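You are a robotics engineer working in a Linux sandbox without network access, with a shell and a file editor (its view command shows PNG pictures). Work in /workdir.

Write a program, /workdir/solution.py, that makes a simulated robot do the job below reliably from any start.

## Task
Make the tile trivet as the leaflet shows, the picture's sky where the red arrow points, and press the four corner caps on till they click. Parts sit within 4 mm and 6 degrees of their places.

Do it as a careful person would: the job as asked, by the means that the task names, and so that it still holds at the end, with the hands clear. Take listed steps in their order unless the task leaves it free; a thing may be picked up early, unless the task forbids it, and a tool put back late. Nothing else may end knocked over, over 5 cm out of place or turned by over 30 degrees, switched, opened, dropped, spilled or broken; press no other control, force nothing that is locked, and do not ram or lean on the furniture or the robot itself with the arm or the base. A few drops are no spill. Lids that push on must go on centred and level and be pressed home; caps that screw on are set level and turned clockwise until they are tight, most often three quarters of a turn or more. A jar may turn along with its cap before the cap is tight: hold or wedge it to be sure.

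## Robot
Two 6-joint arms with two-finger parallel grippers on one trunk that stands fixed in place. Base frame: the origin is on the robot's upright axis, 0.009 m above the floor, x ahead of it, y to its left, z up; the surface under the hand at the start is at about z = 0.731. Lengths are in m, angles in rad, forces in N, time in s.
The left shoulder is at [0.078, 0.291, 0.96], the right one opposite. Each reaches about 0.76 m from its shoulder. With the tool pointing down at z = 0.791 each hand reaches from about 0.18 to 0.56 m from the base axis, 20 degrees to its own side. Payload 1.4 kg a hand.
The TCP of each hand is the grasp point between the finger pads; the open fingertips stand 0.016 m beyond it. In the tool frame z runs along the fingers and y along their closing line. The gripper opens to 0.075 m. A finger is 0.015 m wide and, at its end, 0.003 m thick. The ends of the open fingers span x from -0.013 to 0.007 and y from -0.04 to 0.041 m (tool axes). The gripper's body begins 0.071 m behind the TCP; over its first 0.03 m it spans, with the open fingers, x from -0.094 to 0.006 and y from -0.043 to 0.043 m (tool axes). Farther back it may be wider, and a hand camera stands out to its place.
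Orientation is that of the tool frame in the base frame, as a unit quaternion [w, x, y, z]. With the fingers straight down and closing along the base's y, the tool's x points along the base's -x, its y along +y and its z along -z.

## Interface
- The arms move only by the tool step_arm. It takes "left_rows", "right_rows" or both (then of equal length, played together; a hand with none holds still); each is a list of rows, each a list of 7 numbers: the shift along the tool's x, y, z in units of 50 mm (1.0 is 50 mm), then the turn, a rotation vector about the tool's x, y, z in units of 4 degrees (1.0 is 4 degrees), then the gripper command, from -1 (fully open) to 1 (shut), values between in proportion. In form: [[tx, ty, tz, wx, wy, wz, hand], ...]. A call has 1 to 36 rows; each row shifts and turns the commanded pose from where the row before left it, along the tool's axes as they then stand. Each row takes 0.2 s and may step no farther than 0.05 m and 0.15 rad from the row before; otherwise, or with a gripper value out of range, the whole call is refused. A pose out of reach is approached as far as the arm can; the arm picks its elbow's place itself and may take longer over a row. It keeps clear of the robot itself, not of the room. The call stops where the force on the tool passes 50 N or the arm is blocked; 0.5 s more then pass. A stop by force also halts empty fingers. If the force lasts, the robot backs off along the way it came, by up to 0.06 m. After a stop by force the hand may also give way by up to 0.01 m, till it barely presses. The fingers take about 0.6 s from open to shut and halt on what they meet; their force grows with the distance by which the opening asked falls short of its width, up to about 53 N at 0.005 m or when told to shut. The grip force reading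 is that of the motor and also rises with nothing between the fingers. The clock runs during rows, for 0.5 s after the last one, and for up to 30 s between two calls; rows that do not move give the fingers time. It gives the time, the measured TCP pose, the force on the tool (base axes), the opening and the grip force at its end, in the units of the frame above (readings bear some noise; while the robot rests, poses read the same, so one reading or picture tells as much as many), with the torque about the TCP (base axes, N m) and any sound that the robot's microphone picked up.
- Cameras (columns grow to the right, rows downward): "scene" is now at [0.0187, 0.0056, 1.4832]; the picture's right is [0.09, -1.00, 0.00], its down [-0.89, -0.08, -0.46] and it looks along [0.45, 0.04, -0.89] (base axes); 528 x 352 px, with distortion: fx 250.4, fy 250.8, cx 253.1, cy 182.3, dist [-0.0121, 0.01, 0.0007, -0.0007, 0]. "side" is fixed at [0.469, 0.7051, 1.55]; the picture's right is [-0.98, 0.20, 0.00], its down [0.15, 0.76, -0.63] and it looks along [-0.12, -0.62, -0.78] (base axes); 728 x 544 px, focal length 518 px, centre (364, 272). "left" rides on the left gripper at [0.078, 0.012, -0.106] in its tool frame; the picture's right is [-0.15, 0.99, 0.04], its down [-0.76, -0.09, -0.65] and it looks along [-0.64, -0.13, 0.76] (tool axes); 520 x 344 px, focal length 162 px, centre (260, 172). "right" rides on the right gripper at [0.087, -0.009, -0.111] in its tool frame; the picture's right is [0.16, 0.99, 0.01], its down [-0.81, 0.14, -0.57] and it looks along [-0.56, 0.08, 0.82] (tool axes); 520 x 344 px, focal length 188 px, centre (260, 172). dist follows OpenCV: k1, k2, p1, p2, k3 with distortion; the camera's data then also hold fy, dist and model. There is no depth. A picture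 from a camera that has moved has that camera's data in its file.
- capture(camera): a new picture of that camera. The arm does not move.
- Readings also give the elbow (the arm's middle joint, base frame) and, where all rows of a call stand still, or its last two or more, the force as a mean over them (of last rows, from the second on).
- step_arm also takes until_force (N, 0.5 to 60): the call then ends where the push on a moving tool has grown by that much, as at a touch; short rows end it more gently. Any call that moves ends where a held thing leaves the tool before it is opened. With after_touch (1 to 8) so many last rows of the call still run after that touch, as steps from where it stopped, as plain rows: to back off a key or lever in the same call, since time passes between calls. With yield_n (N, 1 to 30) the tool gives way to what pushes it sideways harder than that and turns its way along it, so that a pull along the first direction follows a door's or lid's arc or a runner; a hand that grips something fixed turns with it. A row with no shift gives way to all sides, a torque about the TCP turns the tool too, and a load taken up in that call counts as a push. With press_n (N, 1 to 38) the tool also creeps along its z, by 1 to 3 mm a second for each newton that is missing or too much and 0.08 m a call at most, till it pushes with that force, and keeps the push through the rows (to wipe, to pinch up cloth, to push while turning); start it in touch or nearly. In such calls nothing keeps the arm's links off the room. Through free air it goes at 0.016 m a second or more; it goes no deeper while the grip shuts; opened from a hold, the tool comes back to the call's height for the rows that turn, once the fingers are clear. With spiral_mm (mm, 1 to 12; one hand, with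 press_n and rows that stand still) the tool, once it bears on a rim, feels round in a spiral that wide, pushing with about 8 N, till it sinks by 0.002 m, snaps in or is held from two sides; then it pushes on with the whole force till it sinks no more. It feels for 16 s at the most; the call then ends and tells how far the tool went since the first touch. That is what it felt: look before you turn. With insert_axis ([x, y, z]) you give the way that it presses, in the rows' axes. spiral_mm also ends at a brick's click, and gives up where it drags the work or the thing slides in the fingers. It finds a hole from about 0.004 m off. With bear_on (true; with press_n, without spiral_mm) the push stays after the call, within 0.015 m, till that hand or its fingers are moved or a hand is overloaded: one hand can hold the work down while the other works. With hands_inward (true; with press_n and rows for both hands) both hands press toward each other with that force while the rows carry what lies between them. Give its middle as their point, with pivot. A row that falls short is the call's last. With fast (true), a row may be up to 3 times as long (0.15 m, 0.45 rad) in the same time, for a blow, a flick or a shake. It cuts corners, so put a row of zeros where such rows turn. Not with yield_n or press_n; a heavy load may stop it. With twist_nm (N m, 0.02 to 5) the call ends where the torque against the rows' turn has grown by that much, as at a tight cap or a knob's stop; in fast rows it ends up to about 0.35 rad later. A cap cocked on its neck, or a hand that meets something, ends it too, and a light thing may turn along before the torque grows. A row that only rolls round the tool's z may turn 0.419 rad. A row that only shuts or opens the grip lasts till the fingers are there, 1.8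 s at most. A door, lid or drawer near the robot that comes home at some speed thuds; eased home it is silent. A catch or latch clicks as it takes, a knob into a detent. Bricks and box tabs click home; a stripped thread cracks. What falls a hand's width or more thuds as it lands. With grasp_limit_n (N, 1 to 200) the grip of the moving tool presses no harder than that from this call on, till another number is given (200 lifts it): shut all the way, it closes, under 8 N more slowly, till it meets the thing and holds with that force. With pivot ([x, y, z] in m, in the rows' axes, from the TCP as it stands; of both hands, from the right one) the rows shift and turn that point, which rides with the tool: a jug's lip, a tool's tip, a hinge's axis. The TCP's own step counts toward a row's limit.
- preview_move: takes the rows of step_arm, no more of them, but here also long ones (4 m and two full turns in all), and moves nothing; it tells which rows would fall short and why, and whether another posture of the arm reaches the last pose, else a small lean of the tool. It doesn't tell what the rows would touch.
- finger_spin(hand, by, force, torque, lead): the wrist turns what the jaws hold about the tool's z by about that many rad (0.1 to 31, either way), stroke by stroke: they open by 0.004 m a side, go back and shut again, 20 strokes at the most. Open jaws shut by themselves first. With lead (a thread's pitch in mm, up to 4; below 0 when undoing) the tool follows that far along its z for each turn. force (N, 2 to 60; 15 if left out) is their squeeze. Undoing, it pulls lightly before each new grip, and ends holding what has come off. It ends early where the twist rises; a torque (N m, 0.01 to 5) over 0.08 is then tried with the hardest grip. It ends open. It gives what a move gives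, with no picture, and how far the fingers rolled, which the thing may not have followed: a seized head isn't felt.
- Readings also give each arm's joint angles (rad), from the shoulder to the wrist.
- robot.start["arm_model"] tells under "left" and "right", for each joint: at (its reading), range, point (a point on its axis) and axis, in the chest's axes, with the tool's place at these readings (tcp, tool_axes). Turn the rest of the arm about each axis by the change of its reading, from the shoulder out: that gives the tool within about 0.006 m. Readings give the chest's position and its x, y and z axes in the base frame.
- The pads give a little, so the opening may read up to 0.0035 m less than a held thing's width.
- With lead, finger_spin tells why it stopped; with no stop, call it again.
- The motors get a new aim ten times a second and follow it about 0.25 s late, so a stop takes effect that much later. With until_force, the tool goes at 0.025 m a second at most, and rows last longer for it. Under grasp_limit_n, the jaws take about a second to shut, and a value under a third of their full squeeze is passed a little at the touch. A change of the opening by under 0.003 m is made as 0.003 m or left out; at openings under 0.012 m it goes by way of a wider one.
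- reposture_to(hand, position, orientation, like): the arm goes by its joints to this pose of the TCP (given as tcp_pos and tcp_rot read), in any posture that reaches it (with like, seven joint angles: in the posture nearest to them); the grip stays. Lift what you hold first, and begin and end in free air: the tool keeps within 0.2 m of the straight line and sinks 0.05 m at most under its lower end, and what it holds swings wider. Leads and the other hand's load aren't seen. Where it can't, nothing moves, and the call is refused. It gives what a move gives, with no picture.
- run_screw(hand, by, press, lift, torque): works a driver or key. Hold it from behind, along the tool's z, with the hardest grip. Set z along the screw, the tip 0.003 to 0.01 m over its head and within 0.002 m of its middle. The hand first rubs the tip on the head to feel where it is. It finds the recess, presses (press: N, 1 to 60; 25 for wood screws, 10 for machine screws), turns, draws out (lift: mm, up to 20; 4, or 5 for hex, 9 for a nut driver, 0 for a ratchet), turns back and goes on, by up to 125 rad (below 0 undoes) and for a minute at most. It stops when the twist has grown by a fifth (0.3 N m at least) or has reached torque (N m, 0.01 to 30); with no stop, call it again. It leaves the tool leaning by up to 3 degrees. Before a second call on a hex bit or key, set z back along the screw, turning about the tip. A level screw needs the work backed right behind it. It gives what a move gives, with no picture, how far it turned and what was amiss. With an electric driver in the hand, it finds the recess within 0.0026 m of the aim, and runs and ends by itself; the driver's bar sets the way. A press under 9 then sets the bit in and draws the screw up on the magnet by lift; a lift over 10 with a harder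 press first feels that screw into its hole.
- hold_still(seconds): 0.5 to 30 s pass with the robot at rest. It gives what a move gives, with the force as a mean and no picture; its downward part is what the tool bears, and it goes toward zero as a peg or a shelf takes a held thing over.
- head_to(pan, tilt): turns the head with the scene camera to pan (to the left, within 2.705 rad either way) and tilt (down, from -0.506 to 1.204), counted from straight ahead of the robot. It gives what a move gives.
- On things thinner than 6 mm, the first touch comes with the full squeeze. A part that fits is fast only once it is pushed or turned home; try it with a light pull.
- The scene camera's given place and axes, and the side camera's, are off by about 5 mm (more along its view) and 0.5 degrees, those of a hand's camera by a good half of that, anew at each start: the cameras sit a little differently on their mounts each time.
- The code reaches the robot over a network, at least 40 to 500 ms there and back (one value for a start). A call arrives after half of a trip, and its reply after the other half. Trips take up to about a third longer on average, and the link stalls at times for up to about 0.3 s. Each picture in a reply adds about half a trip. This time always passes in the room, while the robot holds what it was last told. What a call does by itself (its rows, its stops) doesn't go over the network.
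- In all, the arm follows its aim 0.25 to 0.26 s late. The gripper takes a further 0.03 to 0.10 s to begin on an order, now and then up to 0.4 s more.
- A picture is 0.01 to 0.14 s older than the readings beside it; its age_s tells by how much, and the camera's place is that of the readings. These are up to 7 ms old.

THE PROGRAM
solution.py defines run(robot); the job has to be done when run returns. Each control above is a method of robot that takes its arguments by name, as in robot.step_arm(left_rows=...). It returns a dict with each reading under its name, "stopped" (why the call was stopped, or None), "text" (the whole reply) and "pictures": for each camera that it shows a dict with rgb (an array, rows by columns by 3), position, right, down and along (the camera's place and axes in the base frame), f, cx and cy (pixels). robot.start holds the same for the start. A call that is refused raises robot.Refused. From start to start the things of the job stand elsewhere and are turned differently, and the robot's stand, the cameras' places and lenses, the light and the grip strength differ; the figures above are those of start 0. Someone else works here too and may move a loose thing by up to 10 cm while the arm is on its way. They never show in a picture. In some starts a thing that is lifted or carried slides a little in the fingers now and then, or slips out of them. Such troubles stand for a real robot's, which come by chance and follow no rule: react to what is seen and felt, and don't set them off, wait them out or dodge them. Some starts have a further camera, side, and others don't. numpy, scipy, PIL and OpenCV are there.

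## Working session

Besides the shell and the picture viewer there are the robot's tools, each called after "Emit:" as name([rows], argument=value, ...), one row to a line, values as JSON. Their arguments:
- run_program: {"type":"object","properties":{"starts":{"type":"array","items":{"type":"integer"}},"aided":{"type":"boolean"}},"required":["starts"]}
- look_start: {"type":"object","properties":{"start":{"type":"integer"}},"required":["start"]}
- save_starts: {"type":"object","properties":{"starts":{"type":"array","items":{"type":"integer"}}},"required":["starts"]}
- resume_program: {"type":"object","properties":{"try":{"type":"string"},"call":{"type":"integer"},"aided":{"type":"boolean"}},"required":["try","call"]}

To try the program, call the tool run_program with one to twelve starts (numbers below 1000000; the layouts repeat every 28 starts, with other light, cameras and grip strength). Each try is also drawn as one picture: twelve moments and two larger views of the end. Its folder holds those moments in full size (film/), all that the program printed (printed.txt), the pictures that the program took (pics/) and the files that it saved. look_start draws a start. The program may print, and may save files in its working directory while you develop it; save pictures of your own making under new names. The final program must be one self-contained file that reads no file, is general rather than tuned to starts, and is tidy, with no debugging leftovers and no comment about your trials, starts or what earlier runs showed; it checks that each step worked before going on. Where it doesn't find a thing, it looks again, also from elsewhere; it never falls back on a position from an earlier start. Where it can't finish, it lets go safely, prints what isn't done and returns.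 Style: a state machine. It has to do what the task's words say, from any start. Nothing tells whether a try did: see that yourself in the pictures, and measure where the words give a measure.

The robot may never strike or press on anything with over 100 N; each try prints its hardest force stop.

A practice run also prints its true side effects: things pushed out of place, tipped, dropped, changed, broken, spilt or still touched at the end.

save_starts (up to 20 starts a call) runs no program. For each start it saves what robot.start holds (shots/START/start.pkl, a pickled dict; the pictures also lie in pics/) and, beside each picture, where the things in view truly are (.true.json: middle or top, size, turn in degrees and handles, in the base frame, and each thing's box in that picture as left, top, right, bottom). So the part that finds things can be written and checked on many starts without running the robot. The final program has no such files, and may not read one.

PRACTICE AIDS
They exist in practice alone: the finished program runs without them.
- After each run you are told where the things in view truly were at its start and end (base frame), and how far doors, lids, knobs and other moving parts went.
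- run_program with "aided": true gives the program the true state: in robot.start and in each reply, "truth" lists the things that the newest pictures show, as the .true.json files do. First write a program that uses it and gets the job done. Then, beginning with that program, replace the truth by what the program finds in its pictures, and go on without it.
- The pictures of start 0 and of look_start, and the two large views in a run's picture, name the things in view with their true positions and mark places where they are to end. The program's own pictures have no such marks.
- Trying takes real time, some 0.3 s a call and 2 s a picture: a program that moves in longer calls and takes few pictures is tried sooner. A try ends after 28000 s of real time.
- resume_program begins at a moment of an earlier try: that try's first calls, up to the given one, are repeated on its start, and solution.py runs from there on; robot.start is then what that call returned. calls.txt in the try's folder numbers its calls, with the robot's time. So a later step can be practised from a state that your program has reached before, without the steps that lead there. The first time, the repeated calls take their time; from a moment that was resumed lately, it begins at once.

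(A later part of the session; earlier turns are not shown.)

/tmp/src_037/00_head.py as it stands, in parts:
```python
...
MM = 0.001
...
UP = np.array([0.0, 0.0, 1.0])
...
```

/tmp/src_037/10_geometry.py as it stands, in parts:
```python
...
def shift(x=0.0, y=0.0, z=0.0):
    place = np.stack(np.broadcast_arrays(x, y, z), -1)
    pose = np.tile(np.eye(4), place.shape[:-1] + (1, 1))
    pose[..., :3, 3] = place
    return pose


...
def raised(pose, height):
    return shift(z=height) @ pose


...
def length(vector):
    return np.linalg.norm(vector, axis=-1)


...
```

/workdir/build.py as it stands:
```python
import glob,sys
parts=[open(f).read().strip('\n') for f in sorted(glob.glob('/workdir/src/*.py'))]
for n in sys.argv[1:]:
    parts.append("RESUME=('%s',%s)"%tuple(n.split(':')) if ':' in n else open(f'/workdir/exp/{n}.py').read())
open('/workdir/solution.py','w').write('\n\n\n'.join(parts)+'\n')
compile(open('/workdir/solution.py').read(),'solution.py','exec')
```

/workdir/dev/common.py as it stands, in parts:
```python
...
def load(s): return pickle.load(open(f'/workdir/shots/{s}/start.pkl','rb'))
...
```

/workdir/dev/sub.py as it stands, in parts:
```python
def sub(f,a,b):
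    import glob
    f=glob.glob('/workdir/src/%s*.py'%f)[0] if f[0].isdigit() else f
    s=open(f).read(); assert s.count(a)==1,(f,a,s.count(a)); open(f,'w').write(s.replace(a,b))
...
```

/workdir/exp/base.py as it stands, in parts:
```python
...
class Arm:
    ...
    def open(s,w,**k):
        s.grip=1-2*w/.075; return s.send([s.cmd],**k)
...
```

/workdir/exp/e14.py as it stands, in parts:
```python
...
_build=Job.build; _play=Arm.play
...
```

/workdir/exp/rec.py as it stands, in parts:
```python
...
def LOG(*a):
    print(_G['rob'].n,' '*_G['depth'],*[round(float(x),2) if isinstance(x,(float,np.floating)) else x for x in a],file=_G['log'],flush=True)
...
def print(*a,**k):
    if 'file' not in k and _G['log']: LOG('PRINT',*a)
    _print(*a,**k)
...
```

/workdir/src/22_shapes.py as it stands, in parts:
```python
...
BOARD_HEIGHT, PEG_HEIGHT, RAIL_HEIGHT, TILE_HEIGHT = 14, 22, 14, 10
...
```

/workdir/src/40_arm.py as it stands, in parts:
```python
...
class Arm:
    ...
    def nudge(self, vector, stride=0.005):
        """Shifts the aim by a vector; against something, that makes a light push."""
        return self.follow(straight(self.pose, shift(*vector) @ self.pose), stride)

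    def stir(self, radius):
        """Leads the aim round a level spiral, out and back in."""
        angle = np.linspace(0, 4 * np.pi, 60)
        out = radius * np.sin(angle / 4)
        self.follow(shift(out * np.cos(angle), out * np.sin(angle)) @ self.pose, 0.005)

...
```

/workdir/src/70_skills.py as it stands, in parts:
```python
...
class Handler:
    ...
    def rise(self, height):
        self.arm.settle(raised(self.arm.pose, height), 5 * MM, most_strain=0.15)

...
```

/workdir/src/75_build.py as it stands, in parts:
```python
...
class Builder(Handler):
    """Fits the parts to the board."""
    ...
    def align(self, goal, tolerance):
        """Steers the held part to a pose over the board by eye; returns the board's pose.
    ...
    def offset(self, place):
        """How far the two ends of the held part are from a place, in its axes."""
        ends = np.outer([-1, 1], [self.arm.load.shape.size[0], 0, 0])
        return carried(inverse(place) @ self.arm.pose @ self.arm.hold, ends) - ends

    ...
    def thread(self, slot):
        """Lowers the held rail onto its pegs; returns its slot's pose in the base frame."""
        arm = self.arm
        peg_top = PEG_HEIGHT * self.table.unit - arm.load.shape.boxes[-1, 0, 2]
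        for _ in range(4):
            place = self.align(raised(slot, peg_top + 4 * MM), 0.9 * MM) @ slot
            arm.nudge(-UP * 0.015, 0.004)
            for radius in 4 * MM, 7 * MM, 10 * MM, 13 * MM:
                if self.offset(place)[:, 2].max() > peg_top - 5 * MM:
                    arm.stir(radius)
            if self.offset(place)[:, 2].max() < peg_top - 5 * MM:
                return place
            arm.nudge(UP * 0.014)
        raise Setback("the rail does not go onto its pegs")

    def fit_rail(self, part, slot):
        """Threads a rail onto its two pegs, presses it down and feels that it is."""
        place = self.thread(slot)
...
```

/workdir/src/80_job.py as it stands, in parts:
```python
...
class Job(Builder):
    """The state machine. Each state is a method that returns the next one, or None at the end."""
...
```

```bash
cd /workdir && ./lg 042_start1021 590 780 | grep -v POSTURE | cut -c1-150 | head -120
```

```text
590 search rail [4.5 -3 3] 0.65
590 fit rail [0.1 0.3 0.4 0 0 0.1] 0.75
590 search rail [24 -1.5 3] 0.56
590 fit rail [-0.4 -0.3 0.9 0 0 0.1] 0.61
590 search rail [25.5 -1.5 3] 0.55
590 fit rail [0.1 -0.1 0.8 0 0 0.1] 0.62
590 search rail [25.5 -3 3] 0.54
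590 fit rail [0.6 -0.5 0.1 0 0 -0.5] 0.56
590 search rail [25.5 -3 3] 0.56
590 fit rail [0.3 -0.4 0.7 0 0 -0.5] 0.6
590 search rail [4.5 -3 3] 0.65
590 fit rail [0.1 0.3 0.4 0 0 0.1] 0.75
590 search rail [24 -1.5 3] 0.56
590 fit rail [-0.4 -0.3 0.9 0 0 0.1] 0.61
590 search rail [25.5 -1.5 3] 0.55
590 fit rail [0.1 -0.1 0.8 0 0 0.1] 0.62
590 search rail [25.5 -3 3] 0.54
590 fit rail [0.6 -0.5 0.1 0 0 -0.5] 0.56
590 search rail [25.5 -3 3] 0.56
590 fit rail [0.3 -0.4 0.7 0 0 -0.5] 0.6
590 search rail [3 -3 4] 0.62
590 fit rail [-0.4 0 0.1 0 0 0.3] 0.5
590 search rail [1.5 -3 4] 0.54
590 fit rail [0.4 -0.3 0.4 0 0 0.3] 0.39
590 search rail [1.5 -3 4] 0.54
590 fit rail [-0.7 -0.4 -0.1 0 0 0.3] 0.43
590 search rail [1.5 -4.5 4] 0.53
590 fit rail [-0.4 0 -0.4 0 0 -0.2] 0.41
590 search rail [3 -4.5 4] 0.54
590 fit rail [-0.5 -0.2 0.2 0 0.1 0.1] 0.4
590 search rail [-3 3 4] 0.62
590 fit rail [0.4 0.1 0.3 0 0 -0.4] 0.45
590 search rail [-1.5 3 4] 0.54
590 fit rail [0.2 0.3 -0.1 0 0 0.1] 0.44
590 search rail [-1.5 3 4] 0.54
590 fit rail [0.5 0.3 -0.8 0 0 -0.1] 0.42
590 search rail [-1.5 4.5 4] 0.53
590 fit rail [0 -0.1 0 0 -0.1 0] 0.44
590 search rail [-3 4.5 4] 0.54
590 fit rail [0.4 0.9 -0.3 0 0 0.5] 0.37
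590 search rail [4.5 -3 3] 0.65
590 fit rail [0.1 0.3 0.4 0 0 0.1] 0.75
590 search rail [24 -1.5 3] 0.56
590 fit rail [-0.4 -0.3 0.9 0 0 0.1] 0.61
590 search rail [25.5 -1.5 3] 0.55
590 fit rail [0.1 -0.1 0.8 0 0 0.1] 0.62
590 search rail [25.5 -3 3] 0.54
590 fit rail [0.6 -0.5 0.1 0 0 -0.5] 0.56
590 search rail [25.5 -3 3] 0.56
590 fit rail [0.3 -0.4 0.7 0 0 -0.5] 0.6
590 fit rail [0.1 0.4 -0.6 0.1 -0.1 0] 0.61
590 fit rail [0 -0.3 1.1 0.1 0 0.2] 0.59
591 go [1.4 -3 -24.3] left [-1.3 -1.8 0.7] [0.2 -0.2 0.1]
592 search rail [4.5 7.5 -5] 0.34
592 fit rail [-0.8 0 -0.5 0 0 0.1] 0.45
592 search rail [19.5 6 -5] 0.33
592 fit rail [0.9 -0.7 -0.8 0 -0.1 0.6] 0.31
592 search rail [15 6 -5] 0.34
592 fit rail [0.3 0.2 0 0 0 0] 0.25
592 search rail [21 7.5 -5] 0.33
592 fit rail [-0.3 -0.7 0.4 0 0 0.3] 0.24
592 search rail [21 4.5 -5] 0.33
592 fit rail [0.4 0.5 0 0 0 -0.5] 0.18
592 search rail [22.5 6 -5] 0.33
592 fit rail [-0.1 0.1 0.4 0 0 0] 0.22
592 search rail [7.5 6 -5] 0.34
592 fit rail [-0.1 -0.1 -0.3 0 0 0] 0.36
592 PRINT Setback: the long rail is not where it was seen
592 STATE recover long rail t=1152 real=1119
592 let_go
593 grip 33.9 34.1 [-0.4 -0.2 -0.5]
594 go [0 0 25] left [1.1 1.9 0.9] [0 0.2 -0.2]
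594 STATE survey long rail t=1158 real=1122
594 travel right [200 -560 976] [-1.1 0.2 1.6 1.3 0 0]
596 go [-2 0.4 -1.5] left [0.8 -0.5 -0.3] [0.1 -0.1 -0.2]
597 fit board [1.7 -1.1 0 0 0 0.6] 0.68
597 FOUND 1 0.68 long rail 563,-156,0 -52 0.85
597 STATE plan long rail t=1167 real=1131
597 STATE move_over long rail t=1167 real=1132
597 STATE move 8.85 right long rail [563.9 -156.3] -52 -> [420 60] 120 tilt 30.0
597 pick
597 travel right [610.3 -215.8 815.4] [0.4 1.1 1.1 0.8 -0.5 1.9]
599 go [0.6 -1.2 2.6] left [1.7 0.1 3.3] [0.1 0 0.4]
600 search rail [3 -1.5 2] 0.43
600 fit rail [0.3 0.4 0.1 0 0 -0.2] 0.73
600 search rail [1.5 4.5 -2] 0.43
600 fit rail [-0.5 -0.8 -0.3 0 0 0.7] 0.48
600 search rail [1.5 4.5 -2] 0.44
600 fit rail [-0.5 -0.6 -0.3 0 0 0.5] 0.49
600 search rail [1.5 3 -2] 0.44
600 fit rail [-0.6 -0.2 -0.3 0 0 0.2] 0.48
600 search rail [1.5 3 -2] 0.44
600 fit rail [-0.6 -0.4 -0.3 0 0 0.4] 0.35
600 search rail [3 -1.5 2] 0.43
600 fit rail [0.3 0.4 0.1 0 0 -0.2] 0.73
600 search rail [1.5 4.5 -2] 0.43
600 fit rail [-0.5 -0.8 -0.3 0 0 0.7] 0.48
600 search rail [1.5 4.5 -2] 0.44
600 fit rail [-0.5 -0.6 -0.3 0 0 0.5] 0.49
600 search rail [1.5 3 -2] 0.44
600 fit rail [-0.6 -0.2 -0.3 0 0 0.2] 0.48
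600 search rail [1.5 3 -2] 0.44
600 fit rail [-0.6 -0.4 -0.3 0 0 0.4] 0.35
600 search rail [3 -1.5 3] 0.41
600 fit rail [-0.1 0.3 -0.1 0 0 -0.1] 0.42
600 search rail [1.5 0 1] 0.41
600 fit rail [-0.3 -0.6 -0.2 0 0 0.4] 0.42
600 search rail [1.5 0 1] 0.41
600 fit rail [-0.3 -0.9 -0.3 0 0 0.6] 0.43
600 search rail [1.5 -1.5 2] 0.42
600 fit rail [-0.4 -0.7 -0.1 0 0 0.3] 0.43
600 search rail [0 -3 2] 0.42
600 fit rail [-0.1 -0.5 -0.1 0 0 0.2] 0.41
600 search rail [-3 1.5 3] 0.41
600 fit rail [1.5 -0.1 -0.2 0 0 0.4] 0.46
600 search rail [-1.5 0 1] 0.41
600 fit rail [-0.3 0.1 -0.3 0 0 0] 0.44
600 search rail [-1.5 0 1] 0.41
600 fit rail [-0.3 0.1 -0.3 0 0 0] 0.43
600 search rail [-1.5 1.5 2] 0.42
```

```bash
cd /workdir && ./lg 042_start1021 700 770 | grep -vE 'POSTURE|search|fit ' | cut -c1-130 | head -110
```

```text
700 go [0 1 -0.2] left [0.6 0.4 -0.2] [0 0.2 -0.1]
701 STATE plan long rail t=1437 real=1402
701 STATE build long rail t=1437 real=1402
701 STATE move 0.22 right long rail [460 20.8] -45 -> [503.6 -157.1] -67 tilt -0.0
701 pick
701 travel right [433.1 47.9 814] [0.7 1.1 0.8 1.2 0 -1.4]
703 go [1.9 -3.1 -3.2] left [-0.1 -1.2 -1.1] [0 0.1 0.1]
705 go [-2 -1.1 -28.8] left [-0.1 0.4 -1.2] [-0.1 0 -0.1]
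707 go [0.4 0.1 -18.9] left [-0.9 0.5 -0.8] [0 0.2 -0.2]
708 go [-0.9 0.5 -0.8] left [0.1 0.1 -0.1] [0 -0.1 0.2]
709 grip 0.0 18.5 [-0.3 0.1 -0.1]
710 go [0 0 20] left [1.1 0.6 6.4] [-0.7 -0.1 -0.1]
711 travel right [488.5 -121.9 819.2] [0.3 0.9 1.2 1 0.1 -1.4]
713 go [0.4 -0.5 -1.7] left [0.3 0.6 -1.4] [0.2 0 -0.3]
713 fit_rail
713 thread
713 align
714 offset [0.7 0.1 17.9 0.7 -1.2 17.6]
714 offset [0.7 0.1 17.9 0.7 -1.2 17.6]
715 go [0.1 0.8 -17.8] left [-1 0.9 -1.6] [-0.1 0.1 0.1]
715 offset [1.2 0.5 1.5 1.2 0.7 1.7]
716 go [-0.8 0.7 -1.3] left [-0.7 -0.1 -1.1] [0 0 0.1]
717 offset [0.2 0.7 2.1 0.2 0.7 1.1]
717 offset [0.2 0.7 2.1 0.2 0.7 1.1]
718 go [-0.7 0 -1.8] left [-0.4 0.1 -1.2] [0 -0.2 -0.1]
718 offset [0.2 0.5 1.5 0.2 0.1 0.5]
719 offset [-0.2 0.5 1.8 -0.2 0.3 0.7]
720 nudge [0 0 -15] -> [-0.6 1.1 -9.2] [0 0.2 -0.1] [0.5 -0.7 4.9]
720 offset [-1.5 0.1 11.5 -1.5 0.3 9.7]
721 stir 4.0 [-0.8 1.3 -0.8]
721 offset [-3.2 -0.2 11.6 -3.2 0.8 7.2]
722 stir 7.0 [1.1 -2.3 -4.5]
722 offset [-0.3 0.2 5.4 -0.3 0 6]
722 offset [-0.3 0.2 5.4 -0.3 0 6]
722 offset [-0.3 0.2 5.4 -0.3 0 6]
722 offset [-0.3 0.2 5.4 -0.3 0 6]
722 touch_down
723 nudge [0 0 -7.7] -> [-0.2 0.4 -1.3] [0.1 -0.1 -0.1] [0 -0.3 6.2]
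724 nudge [0 0 -2] -> [0.1 0 0.2] [-0.2 0 0] [0.7 -0.2 7.7]
725 nudge [0 0 5.4] -> [0 0.2 1.3] [-0.1 0.1 0] [1.2 -0.2 2.8]
725 offset [-0.9 0.3 5.6 -0.9 0.3 6.3]
726 stir 6.0 [0 0.2 -0.6]
726 let_go
727 grip 24.5 24.4 [-1 -0.5 -3.2]
728 go [0 0 25] left [-0.8 -0.4 6.1] [0.1 0 0]
729 go [-0.8 -0.4 6.1] left [0.5 1 1.3] [-0.2 0 0]
729 fingers_to
729 travel right [503.5 -157 828.3] [0.2 0.9 1.2 1 0 -1.4]
731 go [-0.5 2.9 -1.3] left [0.3 -2.8 -1.2] [0.2 0 -0.2]
733 go [-0.4 -3.4 -9.3] left [1 -0.7 0.5] [-0.1 -0.1 0.1]
734 go [1 -0.7 -13.5] left [-1.3 -0.8 -0.7] [0 -0.1 0.1]
735 go [-1.3 -0.8 -0.7] left [2.2 1.2 3.4] [-0.7 0.1 0]
736 go [2.2 1.2 3.4] left [-1.2 1.3 -1.5] [0.3 -0.1 -0.2]
737 go [-1.2 1.3 -1.5] left [0.3 0.9 -0.1] [0 -0.1 -0.2]
738 nudge [0 0 -24] -> [2 0.8 -7.4] [-0.7 0 -0.4] [-1.8 -1.5 6.4]
739 go [0 0 25] left [1.7 0.1 19.5] [-0.5 -0.2 -0.2]
740 go [1.7 0.1 19.5] left [-1.3 -0.3 -0.5] [-0.3 0 0]
740 GAP right 6.45
740 fingers_to
740 travel right [534.4 -231.1 828.3] [0.1 1 1 1.1 0 -1.2]
742 go [1 0.1 -2.8] left [-0.4 0.1 0.3] [0 0.1 0.1]
744 go [-0.6 -0.6 -7.4] left [-0.5 -1.4 0.6] [0.1 -0.2 0.1]
745 go [-0.5 -1.4 -13.4] left [-0.7 2.3 -2.6] [-0.1 0.2 -0.2]
746 go [-0.7 2.3 -2.6] left [0.4 -0.7 1.2] [-0.1 -0.2 0]
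747 nudge [0 0 -24] -> [0.6 0.6 -6.3] [-0.3 0.1 -0.2] [1.1 -1.4 8.3]
748 go [0 0 25] left [1.9 -0.8 19.3] [-0.5 -0.3 -0.1]
749 go [1.9 -0.8 19.3] left [0 0.2 1] [0 0.3 0.2]
749 GAP right 6.16
749 fingers_to
749 travel right [471.9 -84.6 828.3] [0.4 0.9 1.1 1.1 0 -1]
751 go [0.3 -3.8 -2.2] left [-0.7 1.5 -0.8] [0 0 -0.1]
753 go [-0.7 1.5 -9.3] left [0.1 1.7 1] [-0.4 0.1 -0.1]
754 go [0.1 1.7 -13] left [0.2 -1.3 -1.4] [0.1 0 0.1]
755 go [0.2 -1.3 -1.4] left [0.1 -0.7 1.2] [-0.1 0.1 0.4]
756 nudge [0 0 -24] -> [0 1 -5.9] [-0.3 0.2 0.1] [2.1 0.2 9.1]
757 go [0 0 25] left [1.3 0.4 20.4] [0 -0.3 0.1]
758 go [1.3 0.4 20.4] left [-2.2 1.3 -1.2] [0 0.7 0]
758 GAP right 6.66
758 fingers_to
758 travel right [503.4 -158.2 828.3] [0.2 1 1 1.1 0 -0.9]
760 go [1.8 4.4 -0.3] left [-0.1 -3.8 0.2] [-0.3 -0.3 0.4]
762 go [-0.8 -3 -7.8] left [0.1 -0.7 0.3] [-0.2 -0.2 0.1]
763 go [0.1 -0.7 -13.7] left [0.3 -0.1 0] [0.2 0.2 0]
764 nudge [0 0 -24] -> [2.6 0.4 -7.4] [-1 0 0.2] [0.3 0 9.1]
765 go [0 0 25] left [2.3 0.6 17.5] [-0.7 -0.5 0]
766 go [2.3 0.6 17.5] left [-1 1.2 -0.6] [-0.1 0.3 -0.1]
766 GAP right 6.27
766 PRINT Setback: the rail does not go all the way down
766 STATE recover long rail t=1541 real=1488
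766 let_go
767 grip 6.0 6.0 [-0.2 -0.1 0.2]
768 go [0 0 25] left [0.4 0.1 2.5] [-0.1 -0.1 0]
768 STATE survey long rail t=1545 real=1490
768 travel right [200 -560 976] [-1.1 0.2 1.6 1.3 0 0]
770 go [1.6 -1.9 -4.5] left [0.9 -0.8 0.6] [0.2 -0.1 0]
```

```bash
cd /workdir && ls runs/042_start1021 runs/042_start1021/film; cat dev/show.py; cat dev/caps_of.py
```

```text
runs/042_start1021:
calls.txt
ck
film
film.png
fits.pkl
log.txt
looks.pkl
pics
printed.txt
rec.pkl
rec.pkl.01
rec.pkl.02
solution.py

runs/042_start1021/film:
00_0s.png
01_102s.png
02_367s.png
03_570s.png
04_917s.png
05_1210s.png
06_1356s.png
07_1551s.png
08_1935s.png
09_2138s.png
10_2404s.png
11_2519s.png
"""show.py RUN:call[:x0,y0,x1,y1] ... -> v/a.png (3 columns of 520x344)"""
from rv import *
ims=[];C={}
for a in sys.argv[1:]:
    a=a.split(':'); run=a[0] or run
    if run not in C: C[run]={n:pic(r)[1]['rgb'] for n,name,k,r in records(run) if name=='capture' and any(':%d'%n in b for b in sys.argv)}
    im=np.asarray(C[run][int(a[1])])
    if len(a)>2: x0,y0,x1,y1=map(int,a[2].split(',')); im=im[y0:y1,x0:x1]
    im=cv2.resize(im,(520,344),interpolation=cv2.INTER_CUBIC); cv2.putText(im,a[1],(4,16),0,.55,(255,255,0),2); ims.append(im)
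n=min(3,len(ims)); ims+=[0*ims[0]]*(-len(ims)%n)
cv2.imwrite('/workdir/v/a.png',np.vstack([np.hstack(ims[i:i+n]) for i in range(0,len(ims),n)])[...,::-1])
import sys
from replay import records
a,b=map(int,sys.argv[2:4])
print(' '.join('%d%s'%(n,k['camera'][0]) for n,name,k,r in records(sys.argv[1]) if name=='capture' and a<=n<=b))
```

```bash
cd /workdir/dev && python caps_of.py 042_start1021 545 735 && python show.py 042_start1021:551 :590 :600 :659 :704 :732
```

```text
548s 551r 553r 555r 561r 568s 571r 573r 580r 587s 590r 592r 597s 600r 602r 604r 609s 611s 613s 615s 617r 620r 625l 628l 631l 636r 639r 642r 645r 656s 659r 661r 663r 672s 675r 680s 683r 685r 691r 701s 704r 706r 711r 714r 717r 719r 732r
```

View /workdir/v/a.png

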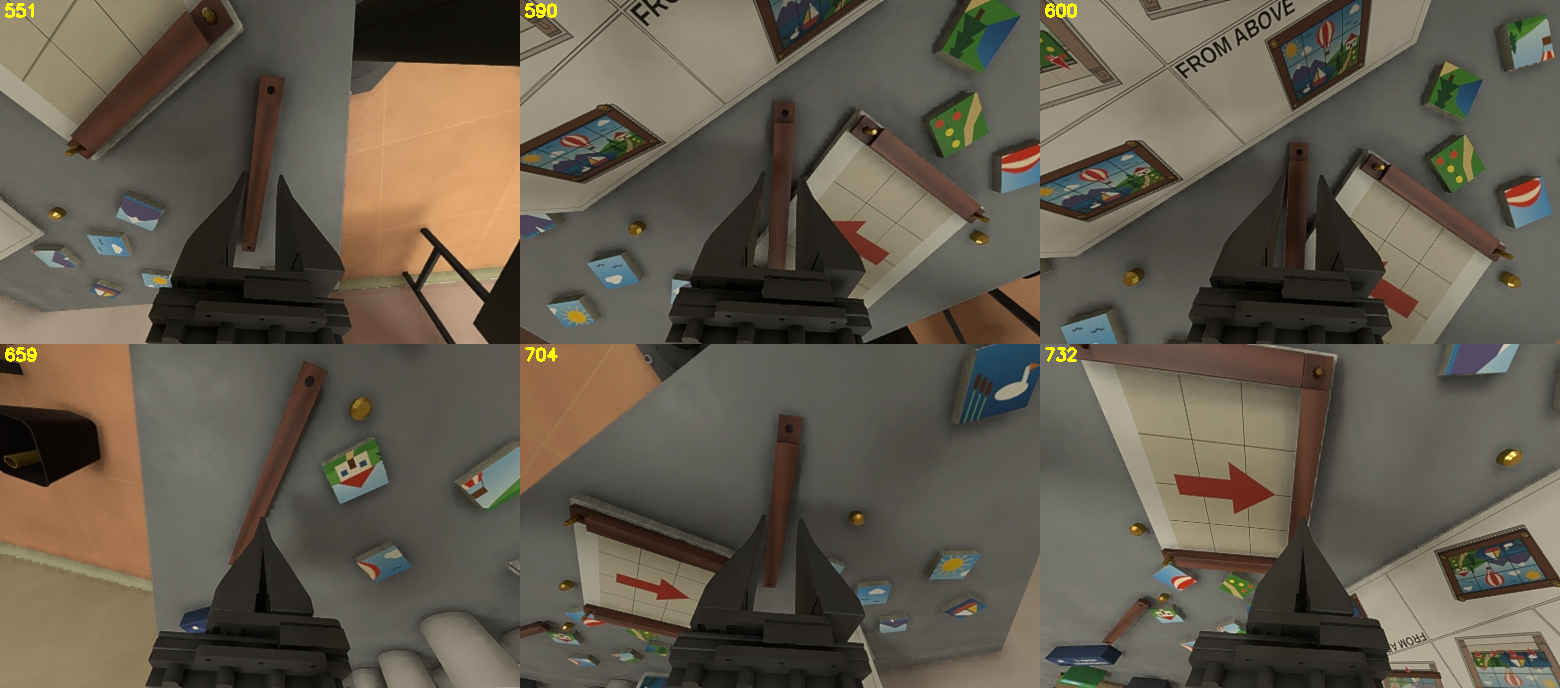

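```bash
cd /workdir/dev && python caps_of.py 042_start1008 440 615 && ../lg 042_start1008 0 1 >/dev/null; cd /workdir; ./lg 042_start1008 455 612 'STATE move [0-9]|GAP|grip|PRINT|FOUND|STATE (right|move_|draw|build)' | cut -c1-130
```

```text
443s 446l 448l 454l 461s 464l 466l 468l 473l 485s 488l 490l 494l 497l 500l 503l 517l 525l 538l 547l 560s 563l 568s 571l 573l 577l 588s 591l 593l 597l 608s 611r 613r
456 grip 0.0 0.0 [1.4 0.4 0.6]
456 PRINT Setback: drop
457 grip 6.0 6.0 [0.3 0.3 -0.6]
461 FOUND 1 0.68 long rail 282,31,0 -91 0.71
461 STATE move_over long rail t=900 real=894
461 STATE move 4.66 left long rail [283 31] -91 -> [260 20] -90 tilt -0.0
471 grip 0.0 17.4 [-0.2 0 0]
481 grip 26.4 26.5 [0.1 -0.2 -2.1]
485 STATE build long rail t=947 real=938
485 STATE move 0.18 left long rail [258.2 21.9] -90 -> [496.8 104.4] -85 tilt -0.0
492 grip 0.0 17.5 [-0.8 0.7 -0.5]
512 grip 23.4 23.5 [-1.2 0 -1.1]
522 GAP left -11.06
535 GAP left -9.31
544 GAP left -9.03
555 GAP left -5.78
555 PRINT Setback: the rail does not go all the way down
556 grip 6.0 6.0 [0.2 0.2 0.7]
560 STATE move_over long rail t=1068 real=1054
560 STATE move 4.81 left long rail [508.8 102.8] -85 -> [260 20] -90 tilt -0.0
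563 PRINT Setback: the long rail lies on another face
564 grip 33.0 33.0 [1 1.1 -1.3]
568 STATE move_over long rail t=1095 real=1080
568 STATE move 9.67 left long rail [526.1 105] -86 -> [260 40] -90 tilt -20.0
575 grip 0.0 12.0 [0.3 -0.4 0]
584 grip 21.0 21.1 [0.1 0 -0.1]
588 STATE right_rail long rail t=1135 real=1114
588 STATE move 0.76 left long rail [259.9 36.6] -90 -> [403.6 -221] -105 tilt -0.0
588 STATE move_over long rail t=1135 real=1114
588 STATE move 0.76 left long rail [259.9 36.6] -90 -> [403.6 -221] -105 tilt -0.0
595 grip 0.0 11.9 [-0.7 -0.2 -0.1]
603 grip 20.9 20.9 [-0.2 0.5 -0.6]
608 STATE move_over long rail t=1175 real=1151
608 STATE move 5.31 right long rail [403 -222.7] -105 -> [360 -120] -15 tilt -0.0
```

```bash
cd /workdir/dev && python show.py 042_start1008:488 :503 :517 :538 :563 :611; cd ..;  ./lg 042_start1008 497 522 | grep -vE 'POSTURE|search|fit ' | cut -c1-110 | head -50
```

```text
497 offset [0.6 -0.4 16.9 0.6 -0.4 17]
497 offset [0.6 -0.4 16.9 0.6 -0.4 17]
498 go [0.4 0.6 -17] left [-0.9 0.6 -1.2] [0 -0.1 -0.2]
498 offset [0.6 1.1 1.4 0.6 0.4 0.9]
499 go [-0.7 0.5 -1] left [0.5 -0.1 2.5] [0 -0.1 -0.1]
500 offset [0.1 -0.8 -2.9 0.1 -1.1 -2.2]
500 offset [0.1 -0.8 -2.9 0.1 -1.1 -2.2]
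501 go [0.8 0.1 2.7] left [1.2 -0.3 2.4] [-0.3 0 0]
501 offset [-0.4 -1.2 -2.4 -0.4 -1.4 -2.3]
502 go [1 -0.2 1.9] left [0.6 0.3 -0.2] [0.1 -0.1 -0.1]
503 offset [0.5 -0.6 -1.6 0.5 -0.8 -0.4]
504 nudge [0 0 -15] -> [2 -0.6 -3.5] [-0.6 -0.1 -0.1] [-3.3 1.7 3.8]
504 offset [1.2 1.4 12.7 1.2 1.5 14.2]
505 stir 4.0 [3.5 0.3 0.6]
505 offset [1.1 5.4 13.5 1.1 5 14.4]
506 stir 7.0 [0.1 1.3 -0.2]
506 offset [-0.2 5.2 13.2 -0.2 5.6 14.4]
507 stir 10.0 [6.1 -1.3 -5.7]
507 offset [1.6 11.5 7.2 1.6 12.1 9.1]
508 stir 13.0 [-0.7 -1 -1.6]
508 offset [2.6 10.6 5.1 2.6 11.2 8.5]
508 offset [2.6 10.6 5.1 2.6 11.2 8.5]
508 touch_down
509 nudge [0 0 -8.8] -> [0.4 -0.7 -3.3] [-0.1 -0.2 0] [1.7 1 2.1]
510 nudge [0 0 -2] -> [-0.1 -0.4 -0.4] [0 -0.2 0] [0.1 0.2 2.5]
511 nudge [0 0 4.5] -> [-0.5 0.6 1] [0.2 0.3 0] [-2 2.2 0.4]
511 offset [3.2 10.2 2.3 3.1 10.8 6]
511 let_go
512 grip 23.4 23.5 [-1.2 0 -1.1]
513 go [0 0 25] left [4.8 -2 6.1] [-1.6 -0.8 -0.1]
514 go [4.8 -2 6.1] left [0.3 -0.3 -1.3] [-0.1 0.1 0.1]
514 fingers_to
514 travel left [498.1 105.1 809.4] [-0.5 1.1 0.8 1.2 0 -0.9]
516 go [1.5 1.3 0.5] left [0.7 2 -0.7] [0.1 0.1 -0.2]
518 go [-1.3 2.6 -7.7] left [-0.7 -1.3 0] [0 0.1 0.1]
519 go [-0.7 -1.3 -14] left [-1.3 -1.3 -2.9] [0.2 0.2 0.1]
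520 go [-1.3 -1.3 -2.9] left [0.9 0.9 0.4] [-0.1 -0.1 -0.2]
521 nudge [0 0 -24] -> [0.2 -0.8 -24.3] [-0.1 -0.1 0.1] [2.4 -0.8 0.1]
522 go [0 0 25] left [1.1 -0.2 3.3] [-0.3 -0.2 0.1]
522 GAP left -11.06
522 fingers_to
522 travel left [502.7 30.1 809.4] [-0.6 1.1 0.8 1.2 0 -1.8]
```

View /workdir/v/a.png

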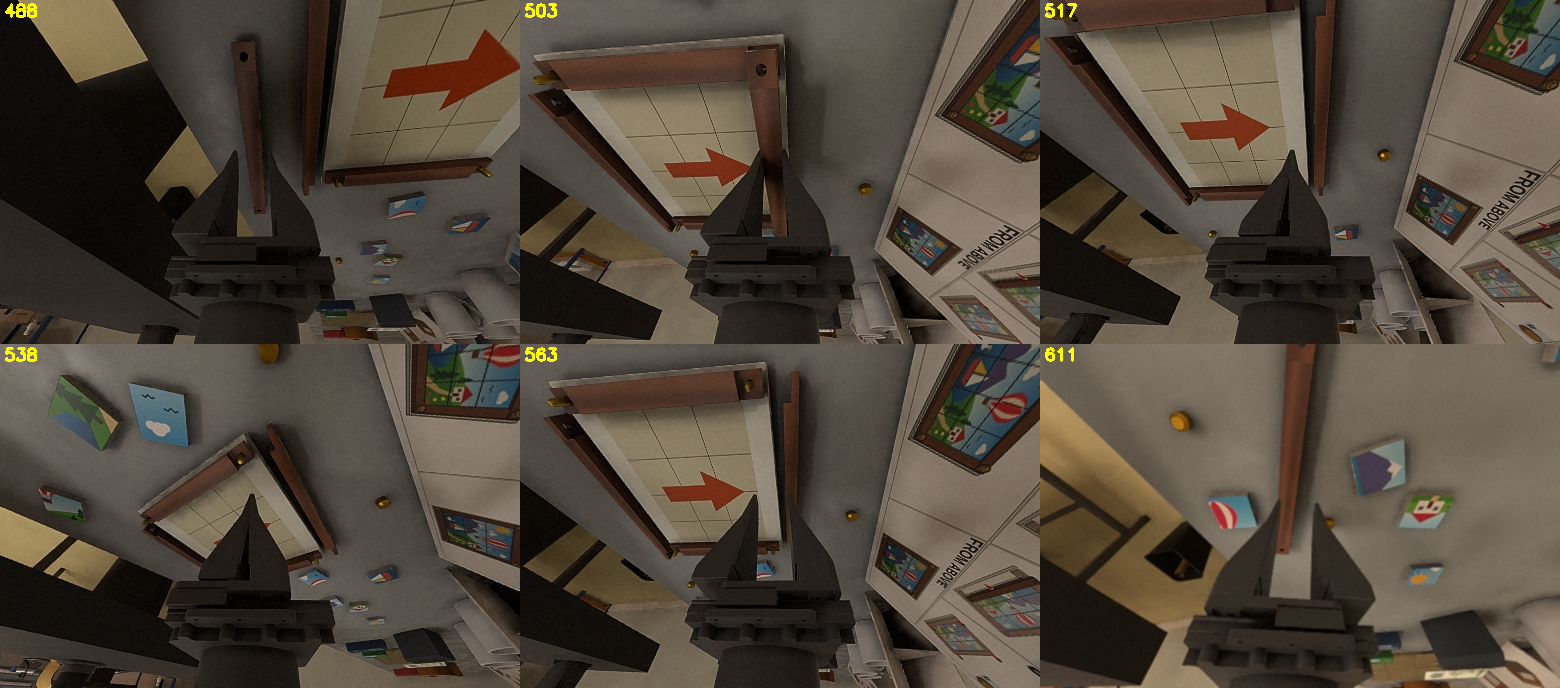

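```bash
cd /workdir && cat > dev/u5.py <<'E'
import glob,re,sys,numpy as np
rows=[]
for f in sorted(glob.glob('/workdir/runs/0[34][0-9]_*/log.txt')):
    L=open(f).read().split('\n'); on=False
    for l in L:
        w=l.split()
        if len(w)<2: continue
        if w[1]=='thread': on=True; st=0; al=0; last=None; n=w[0]
        elif on and w[1]=='stir': st+=1
        elif on and w[1]=='align': al+=1
        elif on and w[1]=='offset': last=np.array(re.findall(r'-?\d+\.?\d*',l.split('offset')[1]),float).reshape(2,3)
        elif on and w[1]=='touch_down': rows.append((f.split('/')[-2],n,al,st,np.linalg.norm(last[:,:2],axis=1).max(),last)); on=False
        elif on and w[1]=='PRINT': on=False
a=np.array([r[2:5] for r in rows]); print(len(a),'aligns',np.bincount(a[:,0].astype(int)),'stirs',np.bincount(a[:,1].astype(int)),np.percentile(a[:,2],[50,90,95,99]))
for r in rows:
    if r[4]>4.5 or r[3]>3: print(*r[:4],r[5].ravel())
E
python dev/u5.py; sed -n '/def stir/,/def press_home/p' src/40_arm.py
```

```text
161 aligns [  0 159   1   1] stirs [114  29   8   2   6   0   0   0   2] [0.85440037 1.69705627 2.36008474 6.72553577]
031_start45 184 1 4 [-0.5  1.6  8.9 -0.5  1.6  6.6]
032_start65 933 1 4 [-0.6 -0.3  6.8 -0.6  0.1  6.1]
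032_start67 349 1 4 [-0.9  1.3  3.8 -0.9  0.9  2.8]
037_start1004 137 3 8 [-0.8  0.2 11.5 -0.8  0.  12.6]
037_start1021 193 1 4 [-0.1 -3.  11.3 -0.1 -2.8 10.2]
037_start1069 291 1 4 [-3.2 11.1 18.2 -3.2 11.8 15.2]
037_start1076 350 2 8 [1.  0.7 0.5 1.  0.6 1.7]
042_start1008 496 1 4 [ 2.6 10.6  5.1  2.6 11.2  8.5]
    def stir(self, radius):
        """Leads the aim round a level spiral, out and back in."""
        angle = np.linspace(0, 4 * np.pi, 60)
        out = radius * np.sin(angle / 4)
        self.follow(shift(out * np.cos(angle), out * np.sin(angle)) @ self.pose, 0.005)

    def press(self, force):
        """Winds the joints up so that the resting fingertips bear straight down with this force."""
        windup = windup_for(self.side, self.joints, force)
        rows = int(np.abs(windup - self.windup).sum() / 0.04) + 3
        aims = forward(self.side, self.joints + np.linspace(self.windup, windup, rows))
        reply = self.play(np.r_[between(aims[:-1], aims[1:]), np.zeros((1, 6))])
        if not force or "out of reach" not in reply["text"]:
            self.windup = windup

    def press_home(self):
```

```bash
cd /workdir && for x in "037_start1069 291 312" "037_start1004 137 175" "037_start1021 193 212" "037_start1076 350 385"; do set -- $x; echo == $1; ./lg $1 $2 $3 'nudge|stir|offset|touch_down' | awk '{if($2=="offset"){ if(p) print p" | "$0; p=""} else p=$0}' | sed 's/ \[[^]]*\] \[[^]]*\] |/ |/; s/[0-9]* offset//' | cut -c1-110 | head -12; done; cat src/40_arm.py | sed -n 1,175p
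```

```text
== 037_start1069
302 nudge [0 0 -15] -> [1.2 -0.8 -6.9] |  [-0.5 2.2 22.7 -0.5 3 21.1]
303 stir 4.0 [1.5 -0.2 0.4] |  [-1.8 3.4 23.2 -1.8 3.6 21.4]
304 stir 7.0 [0.6 -1 0.4] |  [-1.8 4 23.5 -1.8 5.8 21.9]
305 stir 10.0 [-2 2.2 -0.8] |  [-1.1 0.8 22.4 -1.1 2.5 21.6]
306 stir 13.0 [6.3 -7.3 -5] |  [-3.2 11.1 18.2 -3.2 11.8 15.2]
309 nudge [0 0 -2] -> [0.4 0 0] |  [-3 12 1.1 -3.1 12.5 -2]
== 037_start1004
142 nudge [0 0 -15] -> [3 -1.2 -5.7] |  [2.3 -1.9 19.2 2.3 -1.7 21.8]
143 stir 4.0 [-0.1 -0.9 -0.5] |  [1.9 -2.3 19.1 1.9 -3.3 20.8]
144 stir 7.0 [2 0 0.3] |  [3.8 -3.6 19.2 3.8 -3.1 21.4]
145 stir 10.0 [-1.9 0.4 -0.4] |  [2 -2.6 19.3 2 -2.2 20.3]
146 stir 13.0 [0.7 0.9 0.2] |  [3 -2.1 18.8 3 -1.2 21.3]
147 nudge [0 0 14] -> [-1.8 0.2 4.3] |  [0.6 -2.8 -0.7 0.6 -5.5 -1.1]
155 nudge [0 0 -15] -> [1.8 -0.9 -4.8] |  [2.4 -1.7 19.1 2.4 -0.9 19.6]
156 stir 4.0 [1.5 -1.2 0.7] |  [3.6 -3.2 19.2 3.6 -3 21.1]
157 stir 7.0 [-1 -0.8 -0.1] |  [2.4 -4 19.6 2.4 -3.4 20.3]
158 stir 10.0 [-0.2 1.6 -0.5] |  [2.5 -2.5 19.2 2.5 -1.3 19.6]
159 stir 13.0 [2.2 -0.7 0.4] |  [4.6 -3.3 18.8 4.6 -3.1 21]
160 nudge [0 0 14] -> [-4 1.6 3] |  [0.8 -0.6 -0.9 0.7 -3.9 -3.4]
== 037_start1021
202 nudge [0 0 -15] -> [1.1 0.1 -5.4] |  [-1.5 -0.1 21.4 -1.5 0.3 19.8]
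203 stir 4.0 [-0.6 -0.7 0.7] |  [-0.9 0.8 23.2 -0.9 0.8 19.9]
204 stir 7.0 [2.7 2.4 -0.2] |  [-4 -1.3 23.1 -4 -1.2 19.7]
205 stir 10.0 [-0.4 1 -0.1] |  [-3.8 -2.5 22.8 -3.8 -2.4 19.7]
206 stir 13.0 [-3.5 -0.2 -10.3] |  [-0.1 -3 11.3 -0.1 -2.8 10.2]
208 nudge [0 0 -2] -> [-0.2 0.4 -0.4] |  [-0.4 -3.4 0.4 -0.4 -2.9 -0.6]
== 037_start1076
366 nudge [0 0 -15] -> [1.5 1.3 -5.9] |  [0.8 0.9 14 0.8 0.3 13.4]
367 stir 4.0 [-0.1 0.1 -0.1] |  [0.8 1.4 13.5 0.8 -0.3 14.2]
368 stir 7.0 [0.1 0.5 0.1] |  [1 2.1 13.6 1 -0.2 14.3]
369 stir 10.0 [0.4 0.7 -0.3] |  [1.5 2.5 13.3 1.5 0.6 13.9]
370 stir 13.0 [-0.5 -0.4 -1.1] |  [0.9 1.4 12.3 0.9 2.3 12.6]
371 nudge [0 0 14] -> [0 0 1.9] |  [1.3 2 -0.5 1.2 -0.4 -8.4]
379 nudge [0 0 -15] -> [0.2 0.1 -4.9] |  [1.1 0.1 14.4 1.1 0.3 13.6]
380 stir 4.0 [-0.2 1 -0.1] |  [1.2 0.9 13.8 1.2 2.1 14.6]
381 stir 7.0 [0.2 -0.2 0] |  [1.4 1 13.6 1.4 1.1 14.9]
382 stir 10.0 [-0.1 0.3 -0.3] |  [1.4 1.3 13.3 1.4 1.5 14.6]
383 stir 13.0 [-0.1 -0.8 -12.9] |  [1 0.7 0.5 1 0.6 1.7]
385 nudge [0 0 -2] -> [0 0 0] |  [1 0.7 0 1 0.7 1.2]
# ---------------------------------------------------------------- the arms

TIP = shift(z=0.016)
WIDEST = 0.075
ROW_UNITS = np.repeat([0.05, 4 * DEG], 3)
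LOST_MOTION = np.array([0.0052, 0.0055, 0.001, 0.001, 0.0033, 0.002])  # to friction and play
STIFFNESS = np.array([70, 70, 70, 10, 10, 10])  # of the joints, in N m per rad
HARDEST_PRESS = 45
FINGER = MM * np.array([[9, -1.5, 17], [-9, -1.5, 17], [9, 5, 17], [9, 14, -15], [9, 34, -52],
                        [9, 34, -72], [-90, -1.5, -72]])
PALM = MM * np.array([[8, 70, -58], [8, -70, -58], [0, 60, -160], [0, -60, -160]])


def hand_at(spot, tilt=0.0, roll=0.0):
    """The tool pose with the fingertips at a spot, closing along its y, leaning along its x."""
    return spot @ spin(X, roll) @ spin(Y, -np.asarray(tilt)) @ DOWN @ inverse(TIP)


def windup_for(side, joints, force):
    """How far the aim has to lead the joints for the fingertips to bear straight down."""
    heights = (forward(side, joints[..., None, :] + 1e-4 * np.eye(7, 6)) @ TIP)[..., 2, 3]
    return force * (heights[..., 6:] - heights[..., :6]) / 1e-4 / STIFFNESS


class Arm:
    """One arm with its gripper and camera. Its poses are true ones, not readings."""

    overhang = 0.0  # how much farther the fingertips stand out than the camera's views suggest

    def __init__(self, robot, side):
        self.robot, self.side = robot, side
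        self.errors = np.zeros(len(ERROR_SPREAD))
        self.swing, self.lead, self.windup = 0.0, np.zeros(6), np.zeros(6)
        self.note(robot.start)
        self.opening, self.clicked = self.width, False
        self.load = self.hold = None  # the part in the fingers, and its pose in the tool's frame

    def note(self, reply):
        w, x, y, z = reply[self.side + "_tcp_rot"]
        self.reading = shift(*reply[self.side + "_tcp_pos"])
        self.reading[:3, :3] = Rotation.from_quat([x, y, z, w]).as_matrix()
        self.joints = backward(self.side, self.reading)
        # The first joint's link trails its motor by the play in the gear.
        self.swing = np.clip(self.swing, self.joints[0] - BACKLASH, self.joints[0] + BACKLASH)
        self.joints[0] = self.swing
        self.width = reply[self.side + "_width"]

    @property
    def pose(self):
        return self.pose_at(self.joints)

    def pose_at(self, joints):
        return true_pose(self.side, joints, self.errors) @ shift(z=self.overhang)

    def joints_for(self, pose):
        pose = inverse(arm_mount(self.side, self.errors)) @ pose @ shift(z=-self.overhang)
        joints = backward(self.side, pose, JOINTS_LOW[2] + max(self.errors[2], 0))
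        return joints - joint_errors(joints - joint_errors(joints, self.errors), self.errors)

    def reaches(self, pose, margin=0.06):
        joints, margin = self.joints_for(pose), margin * np.array([1, 1, 3, 1, 1, 1])
        return ((joints > JOINTS_LOW + margin) & (joints < JOINTS_HIGH - margin)).all(-1)

    def play(self, steps):
        """Sends steps (shift and turn in the tool's axes) as rows; returns the last reply."""
        rows = [[*(step / ROW_UNITS).tolist(), float(1 - 2 * min(self.opening / WIDEST, 1))]
                for step in steps]
        for first in range(0, len(rows), 36):
            reply = self.robot.step_arm(**{self.side + "_rows": rows[first:first + 36]})
            self.note(reply)
            self.clicked |= any(sound in str(reply.get("heard")) for sound in ("snap", "click"))
            if reply["stopped"]:
                self.lead = self.windup = np.zeros(6)
                raise Setback(reply["stopped"])
        return reply

    def drive(self, joints):
        """Sends a row for each set of joint angles, aiming ahead by the motion that gets lost."""
        aims = [self.joints + self.lead]
        for before, after in zip([self.joints, *joints], joints):
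            self.lead = np.clip(self.lead + 1.5 * (after - before), -LOST_MOTION, LOST_MOTION)
            aims.append(after + self.lead)
        aims = forward(self.side, np.array(aims))
        return self.play(between(aims[:-1], aims[1:]))

    def follow(self, path, stride):
        """Moves through closely spaced poses, slowing down toward the last."""
        joints = np.r_[[self.joints], self.joints_for(path).clip(JOINTS_LOW, JOINTS_HIGH)]
        poses = forward(self.side, joints)
        steps = between(poses[:-1], poses[1:])
        rows = np.r_[0, np.cumsum(np.maximum(length(steps[:, :3]) / stride, length(steps[:, 3:]) / 0.11))]
        left = np.r_[np.arange(int(rows[-1]), 0, -1), 0.3, 0]
        marks = rows[-1] - left[left <= rows[-1]]
        return self.drive(np.column_stack([np.interp(marks, rows, joint) for joint in joints.T]))

    def go(self, goal, stride=0.012):
        """Moves along a straight line."""
        self.follow(straight(self.pose, goal), stride)

    def route(self, goal, pull):
        """Poses on a way to the goal that draws in by pull, but keeps off the arm's own column."""
        shoulder, stage = SHOULDERS[self.side], np.linspace(-0.25, 1.25, 90)
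        share = stage.clip(0, 1)
        poses = self.pose_at(self.joints + np.outer(share, self.joints_for(goal) - self.joints))
        swung = origin(poses) - shoulder
        x, y, z = (swung[0] + np.outer(share, swung[-1] - swung[0])).T
        radius = np.maximum(np.hypot(x, y) - pull * (1 - 4 * np.abs(stage - share)),
                            np.minimum(length(swung[:, :2]), 0.3))
        bearing = np.arctan2(y, x)
        poses = spin(Z, bearing - np.arctan2(swung[:, 1], swung[:, 0])) @ poses
        poses[:, :3, 3] = shoulder + np.c_[radius * np.cos(bearing), radius * np.sin(bearing), z]
        return poses

    def settle(self, goal, tolerance, most_strain=0.025):
        """Goes to the goal and takes up what the soft joints leave over.

        Returns the strain: how far beyond the goal that has put the aim.
        """
        strain = np.zeros(3)
        self.go(goal)
        for attempt in range(6):
            miss = origin(goal) - origin(self.pose)
            if length(miss) < tolerance * (1 + 0.15 * attempt):
                break
            strain += miss
            if length(strain) > most_strain:
                raise Setback("something is in the hand's way")
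            self.go(goal)
        return strain

    def nudge(self, vector, stride=0.005):
        """Shifts the aim by a vector; against something, that makes a light push."""
        return self.follow(straight(self.pose, shift(*vector) @ self.pose), stride)

    def stir(self, radius):
        """Leads the aim round a level spiral, out and back in."""
        angle = np.linspace(0, 4 * np.pi, 60)
        out = radius * np.sin(angle / 4)
        self.follow(shift(out * np.cos(angle), out * np.sin(angle)) @ self.pose, 0.005)

    def press(self, force):
        """Winds the joints up so that the resting fingertips bear straight down with this force."""
        windup = windup_for(self.side, self.joints, force)
        rows = int(np.abs(windup - self.windup).sum() / 0.04) + 3
        aims = forward(self.side, self.joints + np.linspace(self.windup, windup, rows))
        reply = self.play(np.r_[between(aims[:-1], aims[1:]), np.zeros((1, 6))])
        if not force or "out of reach" not in reply["text"]:
            self.windup = windup

    def press_home(self):
        """Bears down harder and harder until there is a click, and tells whether there was."""
        for force in range(10, HARDEST_PRESS + 1, 5):
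            if not self.clicked:
                self.press(force)
        self.press(0)
        return self.clicked

    def grip(self, opening):
        self.opening = opening
        self.play(np.zeros((2, 6)))

    def holds(self):
        return self.load is not None and not self.opening and self.width > self.load.shape.thinnest - 4 * MM

    def camera_at(self, joints, mount, errors):
        return true_pose(self.side, joints, errors) @ mount @ from_twist(errors[CAMERA_MOUNT])

    def look(self):
        picture = self.robot.capture(camera=self.side)["pictures"][self.side]
        self.mount = inverse(self.reading) @ camera_pose(picture)
        pose, view = self.pose, View(picture, self.camera_at(self.joints, self.mount, self.errors))
        for hand in 1, -1:
            view.blank(carried(pose, (FINGER + [0, self.width / 2, 0]) * [1, hand, 1]))
        view.blank(carried(pose, PALM))
        return view
```

```bash
cd /workdir && cat dev/sub.py && python - <<'E'
import sys; sys.path.insert(0,'dev')
from sub import *
sub('75','''            for radius in 4 * MM, 7 * MM, 10 * MM, 13 * MM:
                if self.offset(place)[:, 2].max() > peg_top - 5 * MM:
                    arm.stir(radius)
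            if self.offset(place)[:, 2].max() < peg_top - 5 * MM:
                return place
            arm.nudge(UP * 0.014)
''','''            for radius in 4 * MM, 7 * MM, 10 * MM, 13 * MM:
                ends = self.offset(place)
                if ends[:, 2].max() > peg_top - 5 * MM:
                    arm.nudge(-place[:3, :2] @ ends[:, :2].mean(0))  # bearing down makes the hand drift
                    arm.stir(radius)
            ends = self.offset(place)
            if ends[:, 2].max() < peg_top - 5 * MM and length(ends[:, :2]).max() < 6 * MM:
                return place
            self.rise(peg_top + 0.01 - ends[:, 2].min())
''')
E
cat > exp/e16.py <<'E'
# ---- practice only: thread each rail many times with a false aim
_rng=np.random.default_rng(); _thread=Builder.thread; _build=Job.build
def trial(s,slot,centre,bias):
    arm=s.arm; peg_top = PEG_HEIGHT * s.table.unit - arm.load.shape.boxes[-1, 0, 2]
    slot=slot@shift(*bias)
    place = s.align(raised(slot, peg_top + 4 * MM), 0.9 * MM) @ slot
    arm.nudge(-UP * 0.015, 0.004); n=0
    for radius in 4 * MM, 7 * MM, 10 * MM, 13 * MM:
        ends = s.offset(place)
        if ends[:, 2].max() > peg_top - 5 * MM:
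            if centre: arm.nudge(-place[:3, :2] @ ends[:, :2].mean(0))
            arm.stir(radius); n+=1
    ends = s.offset(place)
    LOG('TRIAL',centre,n,int(ends[:, 2].max() < peg_top - 5 * MM),round(length(ends[:,:2]).max()/MM,1),round(length(ends[:,:2]+bias).max()/MM,1),bias/MM)
    s.rise(peg_top + 0.01 - ends[:, 2].min())
def thread(s,slot):
    for _ in range(4):
        a=_rng.uniform(0,6.28); bias=np.array([np.cos(a),np.sin(a)])*_rng.uniform(1.5,3)*MM
        for centre in _rng.permutation(2): trial(s,slot,int(centre),bias)
    return _thread(s,slot)
def build(s):
    if s.move.part.shape.kind=='rail': return _build(s)
Builder.thread=thread; Job.build=build
E
python build.py rec e16
```

```text
def sub(f,a,b):
    import glob
    f=glob.glob('/workdir/src/%s*.py'%f)[0] if f[0].isdigit() else f
    s=open(f).read(); assert s.count(a)==1,(f,a,s.count(a)); open(f,'w').write(s.replace(a,b))
def span(f,a,b,new):
    import glob
    f=glob.glob('/workdir/src/%s*.py'%f)[0] if f[0].isdigit() else f
    s=open(f).read(); assert s.count(a)==1,(f,a,s.count(a)); i=s.index(a); j=s.index(b,i+1) if b else len(s); open(f,'w').write(s[:i]+new+s[j:])
```

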